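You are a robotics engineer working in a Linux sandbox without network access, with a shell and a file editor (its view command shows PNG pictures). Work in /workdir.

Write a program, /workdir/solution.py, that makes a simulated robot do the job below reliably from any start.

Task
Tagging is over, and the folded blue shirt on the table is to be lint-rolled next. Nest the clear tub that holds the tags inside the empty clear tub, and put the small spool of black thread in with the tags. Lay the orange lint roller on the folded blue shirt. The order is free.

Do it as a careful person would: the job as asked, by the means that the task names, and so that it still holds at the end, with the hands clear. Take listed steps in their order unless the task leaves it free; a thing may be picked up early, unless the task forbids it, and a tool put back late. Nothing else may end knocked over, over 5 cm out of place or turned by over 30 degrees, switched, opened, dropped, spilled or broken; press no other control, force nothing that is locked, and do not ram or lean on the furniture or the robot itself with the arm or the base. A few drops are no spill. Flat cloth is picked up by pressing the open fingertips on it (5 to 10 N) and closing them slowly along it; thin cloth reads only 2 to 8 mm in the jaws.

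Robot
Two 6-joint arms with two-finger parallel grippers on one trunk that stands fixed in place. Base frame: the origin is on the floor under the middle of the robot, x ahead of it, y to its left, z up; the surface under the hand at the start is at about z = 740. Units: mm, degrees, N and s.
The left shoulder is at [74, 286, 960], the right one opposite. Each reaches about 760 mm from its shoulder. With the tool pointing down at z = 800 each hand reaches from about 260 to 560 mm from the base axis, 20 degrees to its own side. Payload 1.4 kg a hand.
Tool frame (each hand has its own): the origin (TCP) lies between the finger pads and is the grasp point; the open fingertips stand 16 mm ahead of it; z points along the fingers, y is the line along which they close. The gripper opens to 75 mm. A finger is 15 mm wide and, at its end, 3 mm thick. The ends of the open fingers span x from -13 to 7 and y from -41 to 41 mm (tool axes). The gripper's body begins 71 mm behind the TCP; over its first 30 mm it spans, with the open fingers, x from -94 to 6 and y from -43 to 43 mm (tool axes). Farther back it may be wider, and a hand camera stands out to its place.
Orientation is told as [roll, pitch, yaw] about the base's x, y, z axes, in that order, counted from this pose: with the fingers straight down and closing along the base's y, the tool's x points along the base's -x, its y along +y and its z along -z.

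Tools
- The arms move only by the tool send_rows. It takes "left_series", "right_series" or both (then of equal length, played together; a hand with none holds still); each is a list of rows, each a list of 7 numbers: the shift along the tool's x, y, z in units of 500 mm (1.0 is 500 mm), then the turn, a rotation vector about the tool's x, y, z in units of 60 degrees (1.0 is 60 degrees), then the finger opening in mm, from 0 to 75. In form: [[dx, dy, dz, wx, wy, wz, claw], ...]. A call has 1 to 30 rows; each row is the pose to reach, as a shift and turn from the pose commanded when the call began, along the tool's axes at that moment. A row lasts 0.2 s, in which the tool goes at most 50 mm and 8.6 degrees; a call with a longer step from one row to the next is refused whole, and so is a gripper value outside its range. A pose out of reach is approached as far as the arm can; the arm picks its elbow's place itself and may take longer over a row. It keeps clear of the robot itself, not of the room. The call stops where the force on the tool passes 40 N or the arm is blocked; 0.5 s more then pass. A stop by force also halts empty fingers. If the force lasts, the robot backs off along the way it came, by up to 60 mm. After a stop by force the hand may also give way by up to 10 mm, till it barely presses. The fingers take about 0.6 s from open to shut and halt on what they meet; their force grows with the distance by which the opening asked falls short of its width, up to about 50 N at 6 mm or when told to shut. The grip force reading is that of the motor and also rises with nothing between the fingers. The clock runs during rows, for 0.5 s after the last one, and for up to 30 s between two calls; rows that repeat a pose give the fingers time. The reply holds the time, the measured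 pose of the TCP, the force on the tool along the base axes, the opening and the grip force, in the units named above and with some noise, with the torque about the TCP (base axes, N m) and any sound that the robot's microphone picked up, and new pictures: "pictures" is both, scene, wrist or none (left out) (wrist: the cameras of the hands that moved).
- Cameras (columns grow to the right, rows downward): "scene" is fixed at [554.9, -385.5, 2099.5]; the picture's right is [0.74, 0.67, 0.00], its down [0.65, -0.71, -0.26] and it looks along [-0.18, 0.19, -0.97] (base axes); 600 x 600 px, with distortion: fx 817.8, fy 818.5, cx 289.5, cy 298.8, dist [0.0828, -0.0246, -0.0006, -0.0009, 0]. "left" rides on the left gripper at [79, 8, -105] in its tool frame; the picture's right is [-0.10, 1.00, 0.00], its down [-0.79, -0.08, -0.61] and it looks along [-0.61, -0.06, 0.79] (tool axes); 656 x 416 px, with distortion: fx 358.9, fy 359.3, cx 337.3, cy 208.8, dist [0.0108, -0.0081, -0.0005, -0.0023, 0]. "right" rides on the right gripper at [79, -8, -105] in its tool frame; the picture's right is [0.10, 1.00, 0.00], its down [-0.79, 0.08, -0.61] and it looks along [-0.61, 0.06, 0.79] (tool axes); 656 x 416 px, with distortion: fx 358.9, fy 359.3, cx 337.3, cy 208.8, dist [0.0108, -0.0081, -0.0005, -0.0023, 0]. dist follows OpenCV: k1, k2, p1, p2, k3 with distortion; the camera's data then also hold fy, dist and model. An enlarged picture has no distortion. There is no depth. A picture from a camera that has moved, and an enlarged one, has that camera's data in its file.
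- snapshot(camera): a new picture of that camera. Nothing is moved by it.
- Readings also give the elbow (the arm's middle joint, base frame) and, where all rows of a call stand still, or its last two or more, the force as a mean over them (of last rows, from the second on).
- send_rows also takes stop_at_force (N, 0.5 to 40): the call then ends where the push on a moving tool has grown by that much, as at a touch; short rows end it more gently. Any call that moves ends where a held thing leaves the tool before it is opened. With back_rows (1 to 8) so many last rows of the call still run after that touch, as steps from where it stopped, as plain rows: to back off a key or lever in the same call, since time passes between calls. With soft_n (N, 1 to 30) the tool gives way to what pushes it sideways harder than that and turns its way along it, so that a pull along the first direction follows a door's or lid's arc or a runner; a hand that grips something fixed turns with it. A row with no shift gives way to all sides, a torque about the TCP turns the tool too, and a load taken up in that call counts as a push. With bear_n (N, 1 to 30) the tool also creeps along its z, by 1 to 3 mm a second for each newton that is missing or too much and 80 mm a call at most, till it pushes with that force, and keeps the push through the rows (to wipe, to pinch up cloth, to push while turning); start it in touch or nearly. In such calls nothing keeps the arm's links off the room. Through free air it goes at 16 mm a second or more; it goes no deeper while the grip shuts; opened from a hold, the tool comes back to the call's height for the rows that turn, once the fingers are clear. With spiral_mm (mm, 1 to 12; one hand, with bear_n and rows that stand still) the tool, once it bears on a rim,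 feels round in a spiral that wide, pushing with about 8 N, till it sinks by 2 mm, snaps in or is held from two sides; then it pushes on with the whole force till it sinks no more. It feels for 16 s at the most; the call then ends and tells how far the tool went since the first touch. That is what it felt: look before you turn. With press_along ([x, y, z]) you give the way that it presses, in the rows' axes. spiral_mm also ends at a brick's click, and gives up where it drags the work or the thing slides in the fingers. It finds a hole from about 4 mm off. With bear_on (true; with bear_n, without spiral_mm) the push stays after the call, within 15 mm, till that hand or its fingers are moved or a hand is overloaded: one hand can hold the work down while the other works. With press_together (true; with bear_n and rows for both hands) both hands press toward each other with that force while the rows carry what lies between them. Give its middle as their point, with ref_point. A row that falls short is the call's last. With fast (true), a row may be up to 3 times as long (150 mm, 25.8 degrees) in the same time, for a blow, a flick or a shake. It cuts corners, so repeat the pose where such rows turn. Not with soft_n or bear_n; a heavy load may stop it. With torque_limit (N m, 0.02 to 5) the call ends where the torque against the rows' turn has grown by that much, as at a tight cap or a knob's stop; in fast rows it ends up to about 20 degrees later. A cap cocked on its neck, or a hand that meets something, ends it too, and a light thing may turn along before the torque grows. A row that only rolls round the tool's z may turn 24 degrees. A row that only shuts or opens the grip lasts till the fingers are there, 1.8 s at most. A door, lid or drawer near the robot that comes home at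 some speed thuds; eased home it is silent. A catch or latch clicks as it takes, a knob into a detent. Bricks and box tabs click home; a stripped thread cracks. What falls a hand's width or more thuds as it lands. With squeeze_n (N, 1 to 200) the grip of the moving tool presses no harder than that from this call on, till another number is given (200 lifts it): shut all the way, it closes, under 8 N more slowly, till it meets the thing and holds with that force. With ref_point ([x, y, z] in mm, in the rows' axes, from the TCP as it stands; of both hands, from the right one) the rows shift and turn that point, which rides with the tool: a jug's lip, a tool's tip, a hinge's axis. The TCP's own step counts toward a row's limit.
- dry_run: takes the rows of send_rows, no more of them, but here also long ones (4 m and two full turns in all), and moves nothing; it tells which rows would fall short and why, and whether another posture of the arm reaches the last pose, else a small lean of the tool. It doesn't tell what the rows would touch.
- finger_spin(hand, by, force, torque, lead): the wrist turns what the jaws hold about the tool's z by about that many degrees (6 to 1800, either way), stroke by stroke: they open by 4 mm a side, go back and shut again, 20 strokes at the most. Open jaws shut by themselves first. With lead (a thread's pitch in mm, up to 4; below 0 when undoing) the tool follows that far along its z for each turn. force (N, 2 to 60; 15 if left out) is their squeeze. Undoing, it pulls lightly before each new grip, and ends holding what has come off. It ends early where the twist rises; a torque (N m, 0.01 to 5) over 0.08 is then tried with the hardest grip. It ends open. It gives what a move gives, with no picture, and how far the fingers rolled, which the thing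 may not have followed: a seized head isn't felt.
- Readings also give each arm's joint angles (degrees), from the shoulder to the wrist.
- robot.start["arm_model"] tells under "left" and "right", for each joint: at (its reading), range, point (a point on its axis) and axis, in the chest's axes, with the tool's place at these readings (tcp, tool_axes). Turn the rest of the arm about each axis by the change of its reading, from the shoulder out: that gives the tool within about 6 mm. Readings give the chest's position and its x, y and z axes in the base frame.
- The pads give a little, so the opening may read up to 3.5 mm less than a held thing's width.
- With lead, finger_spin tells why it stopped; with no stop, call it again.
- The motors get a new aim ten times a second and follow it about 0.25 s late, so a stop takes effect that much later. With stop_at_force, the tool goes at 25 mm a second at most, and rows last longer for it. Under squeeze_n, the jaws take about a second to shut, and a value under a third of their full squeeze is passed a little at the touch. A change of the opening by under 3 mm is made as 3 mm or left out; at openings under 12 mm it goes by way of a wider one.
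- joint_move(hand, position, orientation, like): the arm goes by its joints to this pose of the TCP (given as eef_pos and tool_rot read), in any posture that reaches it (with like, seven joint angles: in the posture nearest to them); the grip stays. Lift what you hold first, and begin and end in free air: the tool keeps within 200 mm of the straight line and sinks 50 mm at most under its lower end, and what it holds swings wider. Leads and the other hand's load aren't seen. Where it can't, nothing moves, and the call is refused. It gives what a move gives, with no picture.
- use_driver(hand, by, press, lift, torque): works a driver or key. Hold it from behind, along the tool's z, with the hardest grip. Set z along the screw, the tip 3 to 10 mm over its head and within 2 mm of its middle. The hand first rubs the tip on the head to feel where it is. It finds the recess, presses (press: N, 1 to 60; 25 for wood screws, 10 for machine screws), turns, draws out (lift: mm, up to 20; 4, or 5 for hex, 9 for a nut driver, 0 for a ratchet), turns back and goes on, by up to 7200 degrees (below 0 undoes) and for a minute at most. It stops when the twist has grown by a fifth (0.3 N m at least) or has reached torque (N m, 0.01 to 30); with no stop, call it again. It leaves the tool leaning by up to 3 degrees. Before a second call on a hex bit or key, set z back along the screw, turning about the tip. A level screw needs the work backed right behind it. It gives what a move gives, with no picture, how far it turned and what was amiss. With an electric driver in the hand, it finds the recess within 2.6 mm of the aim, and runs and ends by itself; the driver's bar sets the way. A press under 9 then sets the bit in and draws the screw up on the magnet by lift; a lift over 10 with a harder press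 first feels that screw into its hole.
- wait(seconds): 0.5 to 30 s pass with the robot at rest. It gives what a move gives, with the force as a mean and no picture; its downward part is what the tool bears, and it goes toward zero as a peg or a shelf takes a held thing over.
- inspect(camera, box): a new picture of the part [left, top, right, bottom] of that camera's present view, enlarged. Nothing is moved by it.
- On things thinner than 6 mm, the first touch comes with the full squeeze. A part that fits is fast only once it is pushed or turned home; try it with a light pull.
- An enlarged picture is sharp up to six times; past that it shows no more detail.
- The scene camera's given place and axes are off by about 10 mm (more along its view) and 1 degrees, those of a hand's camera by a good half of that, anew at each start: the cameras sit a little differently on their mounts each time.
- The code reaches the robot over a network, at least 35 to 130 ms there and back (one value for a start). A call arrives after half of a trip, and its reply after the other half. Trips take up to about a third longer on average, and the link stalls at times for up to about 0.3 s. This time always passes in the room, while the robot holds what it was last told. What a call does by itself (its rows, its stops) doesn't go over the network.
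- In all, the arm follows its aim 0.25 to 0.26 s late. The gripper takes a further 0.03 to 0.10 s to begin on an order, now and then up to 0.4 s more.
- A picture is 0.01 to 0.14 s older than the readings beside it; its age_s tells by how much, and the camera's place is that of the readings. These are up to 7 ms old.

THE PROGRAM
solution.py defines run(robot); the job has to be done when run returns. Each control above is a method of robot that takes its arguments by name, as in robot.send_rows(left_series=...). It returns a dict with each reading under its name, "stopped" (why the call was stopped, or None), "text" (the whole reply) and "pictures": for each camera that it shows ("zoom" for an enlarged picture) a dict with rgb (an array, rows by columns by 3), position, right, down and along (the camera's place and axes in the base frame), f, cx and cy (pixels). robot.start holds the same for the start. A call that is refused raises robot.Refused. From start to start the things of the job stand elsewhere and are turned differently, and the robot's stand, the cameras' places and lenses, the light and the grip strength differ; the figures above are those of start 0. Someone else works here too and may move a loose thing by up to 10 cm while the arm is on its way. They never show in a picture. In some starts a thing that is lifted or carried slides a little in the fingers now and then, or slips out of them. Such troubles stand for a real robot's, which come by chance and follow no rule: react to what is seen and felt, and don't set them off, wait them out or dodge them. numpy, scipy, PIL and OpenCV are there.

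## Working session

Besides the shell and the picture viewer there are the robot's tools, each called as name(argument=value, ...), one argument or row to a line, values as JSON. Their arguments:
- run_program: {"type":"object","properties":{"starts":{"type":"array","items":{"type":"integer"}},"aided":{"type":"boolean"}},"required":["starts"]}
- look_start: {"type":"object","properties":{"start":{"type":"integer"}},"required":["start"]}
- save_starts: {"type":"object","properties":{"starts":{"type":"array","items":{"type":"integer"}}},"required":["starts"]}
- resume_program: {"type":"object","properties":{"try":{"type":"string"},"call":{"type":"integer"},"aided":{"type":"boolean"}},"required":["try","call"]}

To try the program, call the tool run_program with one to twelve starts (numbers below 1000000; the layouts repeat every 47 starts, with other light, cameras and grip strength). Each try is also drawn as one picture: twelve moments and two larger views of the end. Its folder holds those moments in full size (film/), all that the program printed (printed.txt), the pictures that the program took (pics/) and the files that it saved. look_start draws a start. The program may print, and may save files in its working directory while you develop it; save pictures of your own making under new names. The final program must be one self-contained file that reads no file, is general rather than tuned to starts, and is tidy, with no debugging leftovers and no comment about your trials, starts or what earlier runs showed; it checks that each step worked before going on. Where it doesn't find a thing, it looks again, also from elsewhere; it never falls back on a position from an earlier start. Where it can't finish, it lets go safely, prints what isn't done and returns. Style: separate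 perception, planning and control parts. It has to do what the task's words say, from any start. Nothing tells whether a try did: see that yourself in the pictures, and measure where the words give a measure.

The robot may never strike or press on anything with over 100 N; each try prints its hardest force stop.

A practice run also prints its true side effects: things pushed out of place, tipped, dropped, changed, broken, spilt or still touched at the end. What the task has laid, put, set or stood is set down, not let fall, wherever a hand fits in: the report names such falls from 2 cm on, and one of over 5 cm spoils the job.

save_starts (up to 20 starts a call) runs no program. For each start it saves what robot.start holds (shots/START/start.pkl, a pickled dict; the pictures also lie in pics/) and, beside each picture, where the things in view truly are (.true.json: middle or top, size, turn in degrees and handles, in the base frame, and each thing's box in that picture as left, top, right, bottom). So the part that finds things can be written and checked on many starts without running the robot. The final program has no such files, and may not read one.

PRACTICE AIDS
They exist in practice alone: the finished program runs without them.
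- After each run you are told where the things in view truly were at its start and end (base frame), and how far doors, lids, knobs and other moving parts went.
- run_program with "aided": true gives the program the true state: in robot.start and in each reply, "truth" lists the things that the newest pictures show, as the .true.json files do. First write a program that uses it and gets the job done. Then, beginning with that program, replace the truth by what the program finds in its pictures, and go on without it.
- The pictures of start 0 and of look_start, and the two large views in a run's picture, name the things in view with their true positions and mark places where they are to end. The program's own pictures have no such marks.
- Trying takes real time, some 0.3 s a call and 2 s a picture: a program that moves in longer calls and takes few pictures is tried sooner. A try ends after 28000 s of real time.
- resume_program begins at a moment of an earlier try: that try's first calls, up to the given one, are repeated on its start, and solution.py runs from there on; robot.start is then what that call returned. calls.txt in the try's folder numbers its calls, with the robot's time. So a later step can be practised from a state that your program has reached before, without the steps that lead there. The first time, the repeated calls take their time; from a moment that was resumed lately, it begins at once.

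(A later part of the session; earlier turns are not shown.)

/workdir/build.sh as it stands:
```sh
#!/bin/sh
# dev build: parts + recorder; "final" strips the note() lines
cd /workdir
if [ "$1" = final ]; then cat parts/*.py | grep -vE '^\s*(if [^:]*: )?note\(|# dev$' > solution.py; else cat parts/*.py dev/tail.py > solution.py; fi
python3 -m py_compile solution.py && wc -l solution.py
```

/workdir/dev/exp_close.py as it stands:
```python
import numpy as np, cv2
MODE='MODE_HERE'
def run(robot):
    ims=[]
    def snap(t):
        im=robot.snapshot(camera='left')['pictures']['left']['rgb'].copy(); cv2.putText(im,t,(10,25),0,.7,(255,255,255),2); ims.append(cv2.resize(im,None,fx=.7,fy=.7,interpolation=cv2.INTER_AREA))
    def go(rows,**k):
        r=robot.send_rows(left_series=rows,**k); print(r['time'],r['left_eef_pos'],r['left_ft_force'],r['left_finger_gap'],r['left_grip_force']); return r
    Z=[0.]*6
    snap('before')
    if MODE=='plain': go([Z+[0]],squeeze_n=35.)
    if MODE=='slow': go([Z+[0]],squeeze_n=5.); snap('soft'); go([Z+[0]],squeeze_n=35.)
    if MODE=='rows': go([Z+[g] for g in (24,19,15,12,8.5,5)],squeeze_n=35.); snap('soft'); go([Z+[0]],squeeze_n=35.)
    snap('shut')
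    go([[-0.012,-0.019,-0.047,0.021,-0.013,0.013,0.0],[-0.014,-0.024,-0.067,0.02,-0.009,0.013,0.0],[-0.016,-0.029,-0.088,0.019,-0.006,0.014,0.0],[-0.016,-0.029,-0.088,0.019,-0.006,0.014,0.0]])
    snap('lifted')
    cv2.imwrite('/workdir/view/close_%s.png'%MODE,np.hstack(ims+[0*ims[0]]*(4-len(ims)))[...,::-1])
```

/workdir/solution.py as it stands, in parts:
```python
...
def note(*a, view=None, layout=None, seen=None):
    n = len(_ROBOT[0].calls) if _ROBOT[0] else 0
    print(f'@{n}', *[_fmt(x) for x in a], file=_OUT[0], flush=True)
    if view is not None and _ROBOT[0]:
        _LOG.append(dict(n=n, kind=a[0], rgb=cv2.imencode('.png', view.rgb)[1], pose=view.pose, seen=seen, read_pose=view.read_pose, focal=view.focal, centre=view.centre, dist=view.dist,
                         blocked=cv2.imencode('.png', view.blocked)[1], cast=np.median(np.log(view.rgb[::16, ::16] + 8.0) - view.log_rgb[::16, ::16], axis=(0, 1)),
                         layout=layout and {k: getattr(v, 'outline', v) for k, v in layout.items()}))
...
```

run_program(
  starts=[176,177,178,179,180,142,143,150,155,171],
)

```text
start 176: the program ran to its end; ended at 184 s after 130 calls; force stops 0; side effects: none; picture: runs/036_start176/film.png
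truly, at the start (base frame, mm): tag tub middle [405.0, -53.0, 765.0], turned 70.0 degrees; lower plastic tub top [418.0, 170.0, 742.0], turned -51.0 degrees; thread spool middle [257.0, -119.0, 761.0], turned -68.0 degrees; tag tub top [405.0, -53.0, 742.0], turned 70.0 degrees; lint roller middle [467.0, -240.0, 763.0], turned -90.0 degrees; folded blue shirt middle [403.0, -481.0, 742.0], its own corners [[510.0, -437.0, 741.0], [518.0, -489.0, 741.0], [484.0, -393.0, 742.0], [508.0, -538.0, 743.0]], 30% lying open; shirt button middle [350.0, -489.0, 744.0], turned -81.0 degrees; shirt button middle [447.0, -474.0, 746.0], turned -81.0 degrees; sticky roll middle [552.0, -240.0, 763.0], turned to -5.9 degrees (shut 0.0, open 360.0); tag string middle [438.0, -94.0, 746.0]; lower plastic tub middle [418.0, 170.0, 765.0], turned -51.0 degrees; hank of tag string middle [350.0, -43.0, 753.0]; strung brown hang tag middle [394.0, -49.0, 747.0], turned -25.0 degrees; strung black hang tag middle [426.0, -61.0, 747.0], turned 156.0 degrees; length of tag string middle [464.0, -68.0, 744.0]; bare black tag card middle [393.0, -37.0, 746.0], turned 69.0 degrees
truly, at the end (base frame, mm): tag tub middle [413.0, 170.0, 781.0], turned 128.0 degrees; lower plastic tub top [414.0, 171.0, 742.0], turned -52.0 degrees; thread spool middle [411.0, 171.0, 785.0], turned -18.0 degrees; tag tub top [413.0, 170.0, 758.0], turned 128.0 degrees; lint roller middle [414.0, -487.0, 766.0], turned -99.0 degrees; folded blue shirt middle [403.0, -481.0, 742.0], its own corners [[510.0, -437.0, 741.0], [518.0, -489.0, 741.0], [484.0, -393.0, 742.0], [508.0, -538.0, 743.0]], 30% lying open; shirt button middle [351.0, -490.0, 744.0], turned -81.0 degrees; shirt button middle [447.0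, -474.0, 746.0], turned -81.0 degrees; sticky roll middle [499.0, -500.0, 767.0], turned to -52.3 degrees (shut 0.0, open 360.0)
truly, parts that move: sticky roll turns from 0 (shut) to 360 (open) degrees: -5.9 at the start, -52.3 to -5.9 on the way, -52.3 at the end
The job is done.
real 642 s, cpu 87 s

start 177: the program ran to its end; ended at 196 s after 139 calls; force stops 0; side effects: none; picture: runs/036_start177/film.png
truly, at the start (base frame, mm): tag tub middle [474.0, -73.0, 765.0], turned -73.0 degrees; lower plastic tub top [471.0, 125.0, 742.0], turned -169.0 degrees; thread spool middle [377.0, -292.0, 761.0], turned 13.0 degrees; tag tub top [474.0, -73.0, 742.0], turned -73.0 degrees; lint roller middle [530.0, -259.0, 763.0], turned -86.0 degrees; folded blue shirt middle [453.0, -481.0, 742.0], its own corners [[560.0, -437.0, 741.0], [568.0, -489.0, 741.0], [534.0, -393.0, 742.0], [558.0, -538.0, 743.0]], 30% lying open; length of tag string middle [418.0, -96.0, 744.0]; shirt button middle [400.0, -489.0, 744.0], turned -81.0 degrees; strung black hang tag middle [452.0, -80.0, 747.0], turned 12.0 degrees; tag string middle [423.0, -59.0, 746.0]; bare black tag card middle [466.0, -88.0, 743.0], turned -73.0 degrees; bare black tag card middle [472.0, -86.0, 745.0], turned -73.0 degrees; shirt button middle [497.0, -474.0, 746.0], turned -81.0 degrees; bare black tag card middle [494.0, -79.0, 746.0], turned -74.0 degrees; strung brown hang tag middle [485.0, -70.0, 747.0], turned -168.0 degrees; tag string middle [519.0, -93.0, 748.0]
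truly, at the end (base frame, mm): tag tub middle [472.0, 122.0, 781.0], turned 7.0 degrees; lower plastic tub top [473.0, 124.0, 742.0], turned -172.0 degrees; thread spool middle [471.0, 123.0, 785.0], turned 96.0 degrees; tag tub top [472.0, 122.0, 758.0], turned 7.0 degrees; lint roller middle [461.0, -480.0, 766.0], turned -100.0 degrees; folded blue shirt middle [453.0, -481.0, 742.0], its own corners [[560.0, -437.0, 741.0], [568.0, -489.0, 741.0], [534.0, -393.0, 742.0], [558.0, -538.0, 743.0]], 30% lying open; shirt button middle [401.0, -490.0, 744.0], turned -81.0 degrees; shirt button middle [497.0, -474.0, 746.0], turned -81.0 degrees; sticky roll middle [546.0, -495.0, 767.0], turned to -40.0 degrees (shut 0.0, open 360.0)
truly, parts that move: sticky roll turns from 0 (shut) to 360 (open) degrees: -5.9 at the start, -40 to -5.9 on the way, -40 at the end; kitchen scale tare button slides from 0 (shut) to 2 (open) mm: -0 at the start, -0 to -0 on the way, -0 at the end
The job is done.
real 660 s, cpu 93 s

start 178: the program ran to its end; ended at 213 s after 139 calls; force stops 0; side effects: none; picture: runs/036_start178/film.png
truly, at the start (base frame, mm): tag tub middle [326.0, -11.0, 765.0], turned 83.0 degrees; lower plastic tub top [316.0, 193.0, 742.0], turned 16.0 degrees; thread spool middle [310.0, -219.0, 761.0], turned -159.0 degrees; tag tub top [326.0, -11.0, 742.0], turned 83.0 degrees; lint roller middle [615.0, -18.0, 763.0], turned 129.0 degrees; folded blue shirt middle [403.0, -431.0, 742.0], its own corners [[510.0, -387.0, 741.0], [518.0, -439.0, 741.0], [484.0, -343.0, 742.0], [508.0, -488.0, 743.0]], 30% lying open; hank of tag string middle [270.0, -13.0, 753.0]; tag string middle [293.0, 24.0, 748.0]; bare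 black tag card middle [310.0, 2.0, 746.0], turned 82.0 degrees; bare black tag card middle [308.0, 2.0, 745.0], turned 85.0 degrees; strung brown hang tag middle [315.0, -10.0, 747.0], turned -12.0 degrees; bare black tag card middle [339.0, -1.0, 743.0], turned 84.0 degrees; strung black hang tag middle [348.0, -14.0, 747.0], turned 169.0 degrees; tag string middle [367.0, -45.0, 746.0]; length of tag string middle [387.0, -13.0, 744.0]; lower plastic tub middle [316.0, 193.0, 765.0], turned 16.0 degrees
truly, at the end (base frame, mm): tag tub middle [319.0, 195.0, 781.0], turned 16.0 degrees; lower plastic tub top [317.0, 194.0, 742.0], turned 16.0 degrees; thread spool middle [343.0, 203.0, 777.0], turned 96.0 degrees; tag tub top [319.0, 195.0, 758.0], turned 16.0 degrees; lint roller middle [410.0, -424.0, 765.0], turned 93.0 degrees; folded blue shirt middle [403.0, -431.0, 742.0], its own corners [[510.0, -387.0, 741.0], [518.0, -439.0, 741.0], [484.0, -343.0, 742.0], [508.0, -488.0, 743.0]], 30% lying open; sticky roll middle [324.0, -429.0, 767.0], turned to 7.8 degrees (shut 0.0, open 360.0); shirt button middle [350.0, -440.0, 744.0], turned -80.0 degrees; hank of tag string middle [279.0, 234.0, 769.0]; tag string middle [320.0, 230.0, 763.0]; strung brown hang tag middle [299.0, 193.0, 783.0], turned -74.0 degrees; bare black tag card middle [299.0, 203.0, 762.0], turned 15.0 degrees; bare black tag card middle [301.0, 204.0, 761.0], turned 15.0 degrees; bare black tag card middle [304.0, 200.0, 760.0], turned 14.0 degrees
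truly, parts that move: sticky roll turns from 0 (shut) to 360 (open) degrees: -5.9 at the start, -5.9 to 9.8 on the way, 7.8 at the end
Trouble: the roller isn't seen where it was.
The job is done.
real 686 s, cpu 117 s

start 179: the program ran to its end; ended at 254 s after 175 calls; force stops 0; side effects: none; picture: runs/036_start179/film.png
truly, at the start (base frame, mm): tag tub middle [466.0, -179.0, 765.0], turned -86.0 degrees; lower plastic tub top [538.0, 119.0, 742.0], turned -148.0 degrees; thread spool middle [321.0, -188.0, 761.0], turned -37.0 degrees; tag tub top [466.0, -179.0, 742.0], turned -86.0 degrees; lint roller middle [704.0, -174.0, 763.0], turned 97.0 degrees; folded blue shirt middle [453.0, -531.0, 742.0], its own corners [[560.0, -487.0, 741.0], [568.0, -539.0, 741.0], [534.0, -443.0, 742.0], [558.0, -588.0, 743.0]], 30% lying open; length of tag string middle [406.0, -189.0, 744.0]; tag string middle [419.0, -154.0, 746.0]; strung black hang tag middle [443.0, -181.0, 747.0], turned -1.0 degrees; bare black tag card middle [455.0, -191.0, 743.0], turned -86.0 degrees; bare black tag card middle [461.0, -191.0, 745.0], turned -86.0 degrees; strung brown hang tag middle [477.0, -178.0, 747.0], turned 179.0 degrees; bare black tag card middle [484.0, -189.0, 746.0], turned -87.0 degrees; tag string middle [505.0, -208.0, 748.0]; hank of tag string middle [520.0, -166.0, 753.0]; lower plastic tub middle [538.0, 119.0, 765.0], turned -148.0 degrees
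truly, at the end (base frame, mm): tag tub middle [536.0, 116.0, 781.0], turned 30.0 degrees; lower plastic tub top [536.0, 115.0, 742.0], turned -151.0 degrees; thread spool middle [528.0, 109.0, 785.0], turned 84.0 degrees; tag tub top [536.0, 116.0, 758.0], turned 30.0 degrees; lint roller middle [461.0, -539.0, 766.0], turned 86.0 degrees; folded blue shirt middle [453.0, -531.0, 742.0], its own corners [[559.0, -487.0, 741.0], [567.0, -539.0, 741.0], [534.0, -443.0, 742.0], [558.0, -588.0, 743.0]], 30% lying open; sticky roll middle [375.0, -533.0, 767.0], turned to 30.3 degrees (shut 0.0, open 360.0); shirt button middle [497.0, -524.0, 746.0], turned -81.0 degrees
truly, parts that move: sticky roll turns from 0 (shut) to 360 (open) degrees: -5.9 at the start, -5.9 to 43.1 on the way, 30.3 at the end; kitchen scale tare button slides from 0 (shut) to 2 (open) mm: -0 at the start, -0 to -0 on the way, -0 at the end
The job is done.
real 870 s, cpu 108 s

start 180: the program ran to its end; ended at 181 s after 130 calls; force stops 0; side effects: none; picture: runs/036_start180/film.png
truly, at the start (base frame, mm): tag tub middle [400.0, -90.0, 765.0], turned -90.0 degrees; lower plastic tub top [339.0, 197.0, 742.0], turned 84.0 degrees; thread spool middle [298.0, -222.0, 761.0], turned 9.0 degrees; tag tub top [400.0, -90.0, 742.0], turned -90.0 degrees; lint roller middle [589.0, -30.0, 763.0], turned -173.0 degrees; folded blue shirt middle [403.0, -481.0, 742.0], its own corners [[510.0, -437.0, 741.0], [518.0, -489.0, 741.0], [484.0, -393.0, 742.0], [508.0, -538.0, 743.0]], 30% lying open; tag string middle [355.0, -61.0, 746.0]; length of tag string middle [340.0, -95.0, 744.0]; lower plastic tub middle [339.0, 197.0, 765.0], turned 84.0 degrees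; strung black hang tag middle [377.0, -90.0, 747.0], turned -5.0 degrees; bare black tag card middle [388.0, -102.0, 743.0], turned -90.0 degrees; bare black tag card middle [394.0, -102.0, 745.0], turned -90.0 degrees; strung brown hang tag middle [411.0, -90.0, 747.0], turned 175.0 degrees; bare black tag card middle [417.0, -102.0, 746.0], turned -91.0 degrees; bare black tag card middle [419.0, -101.0, 745.0], turned -88.0 degrees; hank of tag string middle [455.0, -81.0, 753.0]
truly, at the end (base frame, mm): tag tub middle [339.0, 201.0, 781.0], turned -95.0 degrees; lower plastic tub top [339.0, 203.0, 742.0], turned 85.0 degrees; thread spool middle [337.0, 205.0, 785.0], turned 4.0 degrees; tag tub top [339.0, 201.0, 758.0], turned -95.0 degrees; lint roller middle [405.0, -473.0, 765.0], turned 106.0 degrees; folded blue shirt middle [403.0, -481.0, 742.0], its own corners [[510.0, -437.0, 741.0], [518.0, -489.0, 741.0], [484.0, -393.0, 742.0], [508.0, -538.0, 743.0]], 30% lying open; sticky roll middle [323.0, -497.0, 767.0], turned to -16.4 degrees (shut 0.0, open 360.0); shirt button middle [350.0, -489.0, 744.0], turned -81.0 degrees; tag string middle [296.0, 234.0, 762.0]; length of tag string middle [279.0, 204.0, 760.0]; strung black hang tag middle [316.0, 203.0, 763.0], turned -10.0 degrees
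truly, parts that move: sticky roll turns from 0 (shut) to 360 (open) degrees: -5.9 at the start, -16.5 to -5.9 on the way, -16.4 at the end
The job is done.
real 578 s, cpu 88 s

start 142: the program ran to its end; ended at 242 s after 162 calls; force stops 0; side effects: none; picture: runs/036_start142/film.png
truly, at the start (base frame, mm): tag tub middle [500.0, -40.0, 765.0], turned -90.0 degrees; lower plastic tub top [545.0, 269.0, 742.0], turned 27.0 degrees; thread spool middle [356.0, -68.0, 761.0], turned 2.0 degrees; tag tub top [500.0, -40.0, 742.0], turned -90.0 degrees; lint roller middle [625.0, -213.0, 763.0], turned -86.0 degrees; folded blue shirt middle [503.0, -431.0, 742.0], its own corners [[610.0, -387.0, 741.0], [618.0, -439.0, 741.0], [584.0, -343.0, 742.0], [608.0, -488.0, 743.0]], 30% lying open; tag string middle [455.0, -12.0, 746.0]; length of tag string middle [440.0, -45.0, 744.0]; strung black hang tag middle [477.0, -40.0, 747.0], turned -5.0 degrees; shirt button middle [450.0, -439.0, 744.0], turned -81.0 degrees; bare black tag card middle [488.0, -52.0, 743.0], turned -90.0 degrees; bare black tag card middle [494.0, -52.0, 745.0], turned -90.0 degrees; strung brown hang tag middle [511.0, -40.0, 747.0], turned 175.0 degrees; bare black tag card middle [517.0, -52.0, 746.0], turned -91.0 degrees; bare black tag card middle [519.0, -51.0, 745.0], turned -88.0 degrees; tag string middle [537.0, -71.0, 748.0]
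truly, at the end (base frame, mm): tag tub middle [540.0, 271.0, 781.0], turned -154.0 degrees; lower plastic tub top [542.0, 270.0, 742.0], turned 26.0 degrees; thread spool middle [539.0, 268.0, 785.0], turned -66.0 degrees; tag tub top [540.0, 271.0, 758.0], turned -154.0 degrees; lint roller middle [505.0, -429.0, 766.0], turned -100.0 degrees; folded blue shirt middle [503.0, -431.0, 742.0], its own corners [[610.0, -387.0, 741.0], [618.0, -439.0, 741.0], [584.0, -343.0, 742.0], [608.0, -488.0, 743.0]], 30% lying open; shirt button middle [450.0, -440.0, 744.0], turned -81.0 degrees
truly, parts that move: sticky roll turns from 0 (shut) to 360 (open) degrees: -6 at the start, -8.7 to 2.9 on the way, -7.3 at the end
The job is done.
real 792 s, cpu 110 s

start 143: the program ran to its end; ended at 184 s after 127 calls; force stops 0; side effects: none; picture: runs/036_start143/film.png
truly, at the start (base frame, mm): tag tub middle [409.0, 348.0, 765.0], turned -48.0 degrees; lower plastic tub top [289.0, 561.0, 742.0], turned -25.0 degrees; thread spool middle [359.0, 202.0, 761.0], turned 1.0 degrees; tag tub top [409.0, 348.0, 742.0], turned -48.0 degrees; lint roller middle [538.0, 254.0, 763.0], turned -36.0 degrees; folded blue shirt middle [660.0, 51.0, 742.0], its own corners [[705.0, 158.0, 741.0], [748.0, 127.0, 741.0], [656.0, 171.0, 742.0], [775.0, 85.0, 743.0]], 30% lying open; tag string middle [356.0, 340.0, 746.0]; length of tag string middle [367.0, 303.0, 744.0]; strung black hang tag middle [392.0, 333.0, 747.0], turned 37.0 degrees; bare black tag card middle [407.0, 331.0, 743.0], turned -48.0 degrees; bare black tag card middle [412.0, 335.0, 745.0], turned -48.0 degrees; strung brown hang tag middle [417.0, 355.0, 747.0], turned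 -143.0 degrees; bare black tag card middle [429.0, 351.0, 746.0], turned -50.0 degrees; bare black tag card middle [430.0, 352.0, 745.0], turned -46.0 degrees; hank of tag string middle [444.0, 391.0, 753.0]; tag string middle [458.0, 349.0, 748.0]
truly, at the end (base frame, mm): tag tub middle [284.0, 563.0, 781.0], turned -25.0 degrees; lower plastic tub top [283.0, 562.0, 742.0], turned -26.0 degrees; thread spool middle [281.0, 563.0, 785.0], turned 20.0 degrees; tag tub top [284.0, 563.0, 758.0], turned -25.0 degrees; lint roller middle [650.0, 65.0, 767.0], turned -78.0 degrees; folded blue shirt middle [660.0, 51.0, 742.0], its own corners [[705.0, 158.0, 741.0], [747.0, 127.0, 741.0], [656.0, 171.0, 742.0], [775.0, 85.0, 743.0]], 30% lying open; tag string middle [240.0, 534.0, 762.0]; strung black hang tag middle [275.0, 542.0, 763.0], turned 60.0 degrees; length of tag string middle [260.0, 507.0, 760.0]; strung brown hang tag middle [289.0, 573.0, 763.0], turned -120.0 degrees; lower plastic tub middle [283.0, 562.0, 765.0], turned -26.0 degrees; hank of tag string middle [299.0, 616.0, 769.0]; bare black tag card middle [290.0, 547.0, 759.0], turned -25.0 degrees; bare black tag card middle [302.0, 573.0, 762.0], turned -27.0 degrees; tag string middle [327.0, 583.0, 765.0]
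truly, parts that move: sticky roll turns from 0 (shut) to 360 (open) degrees: -5.9 at the start, -28.5 to -5.7 on the way, -28.1 at the end
The job is done.
real 625 s, cpu 91 s

start 150: the program ran to its end; ended at 265 s after 181 calls; force stops 0; side effects: none; picture: runs/036_start150/film.png
truly, at the start (base frame, mm): tag tub middle [398.0, -80.0, 765.0], turned 96.0 degrees; lower plastic tub top [540.0, 156.0, 742.0], turned -148.0 degrees; thread spool middle [339.0, -184.0, 761.0], turned -113.0 degrees; tag tub top [398.0, -80.0, 742.0], turned 96.0 degrees; lint roller middle [517.0, -240.0, 763.0], turned -90.0 degrees; folded blue shirt middle [453.0, -481.0, 742.0], its own corners [[560.0, -437.0, 741.0], [568.0, -489.0, 741.0], [534.0, -393.0, 742.0], [558.0, -538.0, 743.0]], 30% lying open; tag string middle [358.0, -53.0, 748.0]; hank of tag string middle [344.0, -95.0, 753.0]; bare black tag card middle [380.0, -70.0, 746.0], turned 95.0 degrees; bare black tag card middle [378.0, -71.0, 745.0], turned 98.0 degrees; strung brown hang tag middle [387.0, -81.0, 747.0], turned 1.0 degrees; bare black tag card middle [409.0, -67.0, 743.0], turned 96.0 degrees; strung black hang tag middle [420.0, -78.0, 747.0], turned -179.0 degrees; length of tag string middle [457.0, -68.0, 744.0]; tag string middle [445.0, -104.0, 746.0]; lower plastic tub middle [540.0, 156.0, 765.0], turned -148.0 degrees
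truly, at the end (base frame, mm): tag tub middle [536.0, 157.0, 781.0], turned 31.0 degrees; lower plastic tub top [538.0, 157.0, 742.0], turned -148.0 degrees; thread spool middle [533.0, 156.0, 785.0], turned -158.0 degrees; tag tub top [536.0, 157.0, 758.0], turned 31.0 degrees; lint roller middle [462.0, -481.0, 766.0], turned -100.0 degrees; folded blue shirt middle [453.0, -481.0, 742.0], its own corners [[560.0, -436.0, 741.0], [568.0, -489.0, 741.0], [534.0, -393.0, 742.0], [558.0, -538.0, 743.0]], 30% lying open; shirt button middle [401.0, -490.0, 744.0], turned -81.0 degrees; shirt button middle [497.0, -474.0, 746.0], turned -81.0 degrees; sticky roll middle [547.0, -496.0, 767.0], turned to -30.0 degrees (shut 0.0, open 360.0)
truly, parts that move: sticky roll turns from 0 (shut) to 360 (open) degrees: -5.9 at the start, -30 to -5.9 on the way, -30 at the end
Trouble: the spool isn't seen where it was.
The job is done.
real 816 s, cpu 125 s

start 155: the program ran to its end; ended at 287 s after 185 calls; force stops 0; side effects: none; picture: runs/036_start155/film.png
truly, at the start (base frame, mm): tag tub middle [452.0, -128.0, 765.0], turned -90.0 degrees; lower plastic tub top [552.0, 172.0, 742.0], turned -164.0 degrees; thread spool middle [519.0, -264.0, 761.0], turned 108.0 degrees; tag tub top [452.0, -128.0, 742.0], turned -90.0 degrees; lint roller middle [715.0, -98.0, 763.0], turned -165.0 degrees; folded blue shirt middle [503.0, -531.0, 742.0], its own corners [[610.0, -487.0, 741.0], [618.0, -539.0, 741.0], [584.0, -443.0, 742.0], [608.0, -588.0, 743.0]], 30% lying open; length of tag string middle [392.0, -133.0, 744.0]; tag string middle [407.0, -99.0, 746.0]; strung black hang tag middle [429.0, -128.0, 747.0], turned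 -5.0 degrees; bare black tag card middle [440.0, -140.0, 743.0], turned -90.0 degrees; bare black tag card middle [446.0, -140.0, 745.0], turned -90.0 degrees; bare black tag card middle [469.0, -140.0, 746.0], turned -91.0 degrees; strung brown hang tag middle [463.0, -128.0, 747.0], turned 175.0 degrees; tag string middle [489.0, -160.0, 748.0]; hank of tag string middle [507.0, -119.0, 753.0]; shirt button middle [450.0, -539.0, 744.0], turned -81.0 degrees
truly, at the end (base frame, mm): tag tub middle [553.0, 170.0, 781.0], turned -165.0 degrees; lower plastic tub top [555.0, 169.0, 742.0], turned -165.0 degrees; thread spool middle [542.0, 172.0, 785.0], turned 36.0 degrees; tag tub top [553.0, 170.0, 758.0], turned -165.0 degrees; lint roller middle [512.0, -527.0, 765.0], turned 110.0 degrees; folded blue shirt middle [502.0, -530.0, 742.0], its own corners [[610.0, -487.0, 741.0], [618.0, -539.0, 741.0], [584.0, -443.0, 742.0], [606.0, -588.0, 743.0]], 29% lying open; sticky roll middle [432.0, -557.0, 767.0], turned to -16.8 degrees (shut 0.0, open 360.0); shirt button middle [450.0, -536.0, 744.0], turned -83.0 degrees
truly, parts that move: sticky roll turns from 0 (shut) to 360 (open) degrees: -5.9 at the start, -16.8 to -4.2 on the way, -16.8 at the end
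Trouble: the spool isn't seen where it was.
The job is done.
real 909 s, cpu 127 s

start 171: the program ran to its end; ended at 207 s after 142 calls; force stops 0; side effects: none; picture: runs/036_start171/film.png
truly, at the start (base frame, mm): tag tub middle [493.0, -71.0, 765.0], turned 97.0 degrees; lower plastic tub top [302.0, 140.0, 742.0], turned 173.0 degrees; thread spool middle [288.0, -325.0, 761.0], turned -90.0 degrees; tag tub top [493.0, -71.0, 742.0], turned 97.0 degrees; lint roller middle [467.0, -240.0, 763.0], turned -90.0 degrees; folded blue shirt middle [403.0, -481.0, 742.0], its own corners [[510.0, -437.0, 741.0], [518.0, -489.0, 741.0], [484.0, -393.0, 742.0], [508.0, -538.0, 743.0]], 30% lying open; shirt button middle [350.0, -489.0, 744.0], turned -81.0 degrees; shirt button middle [447.0, -474.0, 746.0], turned -81.0 degrees; lower plastic tub middle [302.0, 140.0, 765.0], turned 173.0 degrees; sticky roll middle [552.0, -240.0, 763.0], turned to -5.9 degrees (shut 0.0, open 360.0); hank of tag string middle [440.0, -87.0, 753.0]; strung brown hang tag middle [482.0, -73.0, 747.0], turned 2.0 degrees; bare black tag card middle [473.0, -62.0, 745.0], turned 100.0 degrees; bare black tag card middle [475.0, -62.0, 746.0], turned 96.0 degrees; bare black tag card middle [474.0, -63.0, 743.0], turned 97.0 degrees; tag string middle [452.0, -45.0, 748.0]
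truly, at the end (base frame, mm): tag tub middle [301.0, 143.0, 781.0], turned -8.0 degrees; lower plastic tub top [300.0, 142.0, 742.0], turned 172.0 degrees; thread spool middle [308.0, 145.0, 785.0], turned 157.0 degrees; tag tub top [301.0, 143.0, 758.0], turned -8.0 degrees; lint roller middle [415.0, -482.0, 766.0], turned -100.0 degrees; folded blue shirt middle [403.0, -481.0, 742.0], its own corners [[510.0, -437.0, 741.0], [518.0, -489.0, 741.0], [484.0, -393.0, 742.0], [508.0, -538.0, 743.0]], 30% lying open; shirt button middle [350.0, -490.0, 744.0], turned -81.0 degrees; sticky roll middle [500.0, -497.0, 767.0], turned to -50.6 degrees (shut 0.0, open 360.0)
truly, parts that move: sticky roll turns from 0 (shut) to 360 (open) degrees: -5.9 at the start, -50.6 to -5.9 on the way, -50.6 at the end
The job is done.
real 676 s, cpu 95 s
```

```bash
cd /workdir; sed -e s/MODE_HERE/plain/ -e "s/if MODE=='plain': go(\[Z+\[0\]\],squeeze_n=35.)/if MODE=='plain': go([Z+[0]],squeeze_n=18.)/" dev/exp_close.py > solution.py; grep -n "=='plain'" solution.py; grep -E "held|gap" runs/036_start178/log.txt | sed -n 5,12p
```

```text
11:    if MODE=='plain': go([Z+[0]],squeeze_n=18.)
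@64 gap 5.5 (-0.20 1.10 1.90)
@65 gap 5.5 (0.80 0.70 -1.90)
@67 held [-0.4 -0.5 0.3] [0.3 -0.6 -0.2] 0.90 0.98
@68 gap 5.3 (3.9 -2.20 -0.40)
@72 held [-1.4 0.2 -0.6] [2.6 0.9 0.4] 0.62 0.96
@73 gap 5.3 (-4.8 2.00 -0.30)
@75 held [-1.1 0.7 -1.6] [2.1 1.0 -0.0] 0.62 0.99
@79 held [-2.2 -0.3 0.6] [2.8 0.7 0.6] 0.59 0.98
```

resume_program(
  try="031_start171",
  call=80,
)

```text
start 171: the program ran to its end; ended at 128 s after 5 calls; force stops 0; side effects: tag tub is still touched; picture: runs/037_start171/film.png
truly, at the start (base frame, mm): tag tub middle [493.0, -71.0, 765.0], turned 97.0 degrees; lower plastic tub top [302.0, 140.0, 742.0], turned 173.0 degrees; thread spool middle [288.0, -325.0, 761.0], turned -90.0 degrees; tag tub top [493.0, -71.0, 742.0], turned 97.0 degrees; lint roller middle [467.0, -240.0, 763.0], turned -90.0 degrees; folded blue shirt middle [403.0, -481.0, 742.0], its own corners [[510.0, -437.0, 741.0], [518.0, -489.0, 741.0], [484.0, -393.0, 742.0], [508.0, -538.0, 743.0]], 30% lying open; shirt button middle [350.0, -489.0, 744.0], turned -81.0 degrees; shirt button middle [447.0, -474.0, 746.0], turned -81.0 degrees; lower plastic tub middle [302.0, 140.0, 765.0], turned 173.0 degrees; sticky roll middle [552.0, -240.0, 763.0], turned to -5.9 degrees (shut 0.0, open 360.0); hank of tag string middle [440.0, -87.0, 753.0]; strung brown hang tag middle [482.0, -73.0, 747.0], turned 2.0 degrees; bare black tag card middle [473.0, -62.0, 745.0], turned 100.0 degrees; bare black tag card middle [475.0, -62.0, 746.0], turned 96.0 degrees; bare black tag card middle [474.0, -63.0, 743.0], turned 97.0 degrees; tag string middle [452.0, -45.0, 748.0]
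truly, at the end (base frame, mm): tag tub middle [492.0, -68.0, 792.0], turned 98.0 degrees; lower plastic tub top [302.0, 140.0, 742.0], turned 173.0 degrees; thread spool middle [486.0, -66.0, 796.0], turned -64.0 degrees; tag tub top [492.0, -68.0, 769.0], turned 98.0 degrees; lint roller middle [467.0, -240.0, 763.0], turned -90.0 degrees; folded blue shirt middle [403.0, -481.0, 742.0], its own corners [[510.0, -437.0, 741.0], [518.0, -489.0, 741.0], [484.0, -393.0, 742.0], [508.0, -538.0, 743.0]], 30% lying open; bare black tag card middle [502.0, -55.0, 770.0], turned 98.0 degrees; tag string middle [451.0, -43.0, 775.0]; bare black tag card middle [473.0, -59.0, 773.0], turned 97.0 degrees; bare black tag card middle [471.0, -59.0, 772.0], turned 100.0 degrees; strung brown hang tag middle [481.0, -70.0, 774.0], turned 3.0 degrees; strung black hang tag middle [514.0, -65.0, 773.0], turned -177.0 degrees; length of tag string middle [551.0, -53.0, 770.0]; hank of tag string middle [438.0, -85.0, 780.0]; tag string middle [540.0, -90.0, 772.0]; sticky roll middle [552.0, -240.0, 763.0], turned to -5.9 degrees (shut 0.0, open 360.0)
truly, parts that move: sticky roll turns from 0 (shut) to 360 (open) degrees: -5.9 at the start, -5.9 to -5.9 on the way, -5.9 at the end
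126.2 [489.8, -14.7, 784.9] [-6.5, 4.1, 0.9] 5.7 19.4
127.8 [488.9, -14.9, 814.1] [6.3, -4.0, -2.3] 5.7 19.1
```

```bash
cd /workdir; ./build.sh
```

```text
2699 solution.py
```

```bash
cd /workdir; ls; cat build.sh; ./build.sh final; python3 dev/lint.py; wc -l solution.py
```

```text
__pycache__
build.sh
dev
parts
parts_013
pics
runs
shots
solution.py
start0
view
#!/bin/sh
# dev build: parts + recorder; "final" strips the note() lines
cd /workdir
if [ "$1" = final ]; then cat parts/*.py | grep -vE '^\s*(if [^:]*: )?note\(|# dev$' > solution.py; else cat parts/*.py dev/tail.py > solution.py; fi
python3 -m py_compile solution.py && wc -l solution.py
2636 solution.py
unused arg _measure_load view 2295
2636 solution.py
```

```bash
cd /workdir; grep -n "_measure_load" parts/*.py; sed -n 2285,2325p solution.py; wc parts/*.py
```

```text
parts/70_job.py:180:    def _measure_load(self, view):
parts/70_job.py:189:        self._measure_load(view)
parts/70_job.py:343:    def _measure_load(self, view):
parts/70_job.py:380:            if self._measure_load(self._look()) and self._is_seated(goal, 4.5, 3.2):
        if self.arm.gap() > self.grasp.width + self.grasp.slack:
            raise Trouble(f"the fingers have caught more than they should of the {self.thing}")
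        self.holding = True
        for name in cargo_of(self.layout, self.thing):
            del self.layout[name]

    def _load(self):
        """The pose of the thing in the fingers."""
        return self.arm.pose() @ inverse(self.grasp.tool)

    def _measure_load(self, view):
        """A small thing is taken to sit in the fingers as planned."""

    def _check_lift(self):
        """For a small thing the opening tells all."""

    def _look_at_load(self):
        self.layout[self.thing] = self._load()
        view = self._look()
        self._measure_load(view)
        self.layout[self.thing] = self._load()
        block_body(view, transform(self._load(), BODIES[self.thing]))
        return view

    def _deliver(self, goals):
        """Carries the thing to above the best of the goals; gives that goal and the tool's pose over it."""
        for margin, grasp in itertools.product((1.5, -10.0), (self.grasp, self.plan.grasp)):
            planner = self._planner(least_margin=margin)
            plan = planner.delivery(self.arm.hand, grasp, self.arm.pose() @ inverse(grasp.tool), planner.free(goals))
            if plan is not None:
                self.grasp = grasp
                self.arm.follow(plan.path, 26.0)
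                self._check_grip()
                return plan.goal, plan.path[-1]
        raise Trouble(f"the arm has no way on with the {self.thing}")

    def _glance_at(self, name):
        view = self.job.scene.glance(self.layout[name])
        block_body(view, transform(self._load(), BODIES[self.thing]))
        return view

   134    467   3868 parts/00_head.py
   150    754   6651 parts/10_camera.py
   175   1116   9587 parts/20_map.py
   149    980   7848 parts/25_fit.py
    73    422   3436 parts/28_hand.py
   536   3414  28987 parts/30_things.py
   203   1224  10317 parts/35_layout.py
   202   1361  11769 parts/40_kin.py
   358   2206  18435 parts/50_plan.py
   158    818   8542 parts/60_arm.py
   529   2331  24211 parts/70_job.py
  2667  15093 133651 total
```

```bash
cd /workdir; grep -nE "#" solution.py | head -150
```

```text
23:# ======================================================================================
24:# Geometry
25:# ======================================================================================
136:# ======================================================================================
137:# Perception: pictures
138:# ======================================================================================
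286:# ======================================================================================
287:# Perception: the table's grain as a map that tells where a hand camera truly is
288:# ======================================================================================
290:WOOD = np.array([5.15, 4.93, 4.47])     # the table's log colour under neutral light
291:WOOD_WHITENESS = -0.42                  # wood stays below this
460:# ======================================================================================
461:# Perception: fitting the edges of a known shape
462:# ======================================================================================
486:    share: float = 0.0      # of the edge points in view, the share that lies on an edge of the picture
487:    in_view: float = 0.0    # the share of the edge points that is in view
609:# ======================================================================================
610:# Perception: the hand in its own camera
611:# ======================================================================================
613:# A finger, in tool axes: its back as (thickness, z) at x = 7, and the far edge of its pad as (x, z).
682:# ======================================================================================
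683:# Perception: the things of the job
684:# ======================================================================================
773:    PLAY = 0.15, 0.1, 0.15, 0.5, 0.5, 0.15      # how freely it shifts along and turns about the axes of a pinch
774:    PROFILE = (0.0, 0.5, 4.0, 5.5, 9.0, 17.5), (0.0, 51.0, 51.0, 36.0, 35.0, 1.5)      # way in from the rim, height
777:    RIM = (FLANGE_OUT, True), (FLANGE_IN, False), (LEDGE_OUT, True), (LEDGE_IN, False)     # and if paler inside
1216:# ======================================================================================
1217:# Perception: the layout, a dict from each thing's name to its pose (for the shirt, its outline)
1218:# ======================================================================================
1411:# ======================================================================================
1412:# Planning: the arms
1413:# ======================================================================================
1614:# ======================================================================================
1615:# Planning: room for the hand
1616:# ======================================================================================
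1682:# ======================================================================================
1683:# Planning: how each thing is held and where it may go
1684:# ======================================================================================
1688:    tool: np.ndarray        # the tool's pose in the thing's own frame
1689:    width: float            # of what lies between the pads
1691:    slack: float = 9.0      # a wider gap than this allows means that the fingers have caught something else
1815:# ======================================================================================
1816:# Planning: moving a thing
1817:# ======================================================================================
1823:    goal: np.ndarray        # the thing's pose when set down
1824:    path: list              # the tool's poses from above the start to above the goal
1971:# ======================================================================================
1972:# Control: one arm with its gripper and camera
1973:# ======================================================================================
1983:    CREEP = rad(5.0)        # per second: how fast the elbow takes up a change in its error
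2122:# ======================================================================================
2123:# Control: moving one thing
2124:# ======================================================================================
2131:    goals: object       # from the layout to the poses the thing may end in, each with a cost
2132:    test: object        # from the layout to whether the step is done
2160:    DEMANDS = (1.0, np.inf), (0.35, np.inf)     # on a plan, from strict to lax: the hand's room and the most cost
2540:# ======================================================================================
2541:# Control: the job
2542:# ======================================================================================
```

```bash
cd /workdir; cp solution.py dev/final_038.py; grep -c "note(" solution.py
```

```text
0
```

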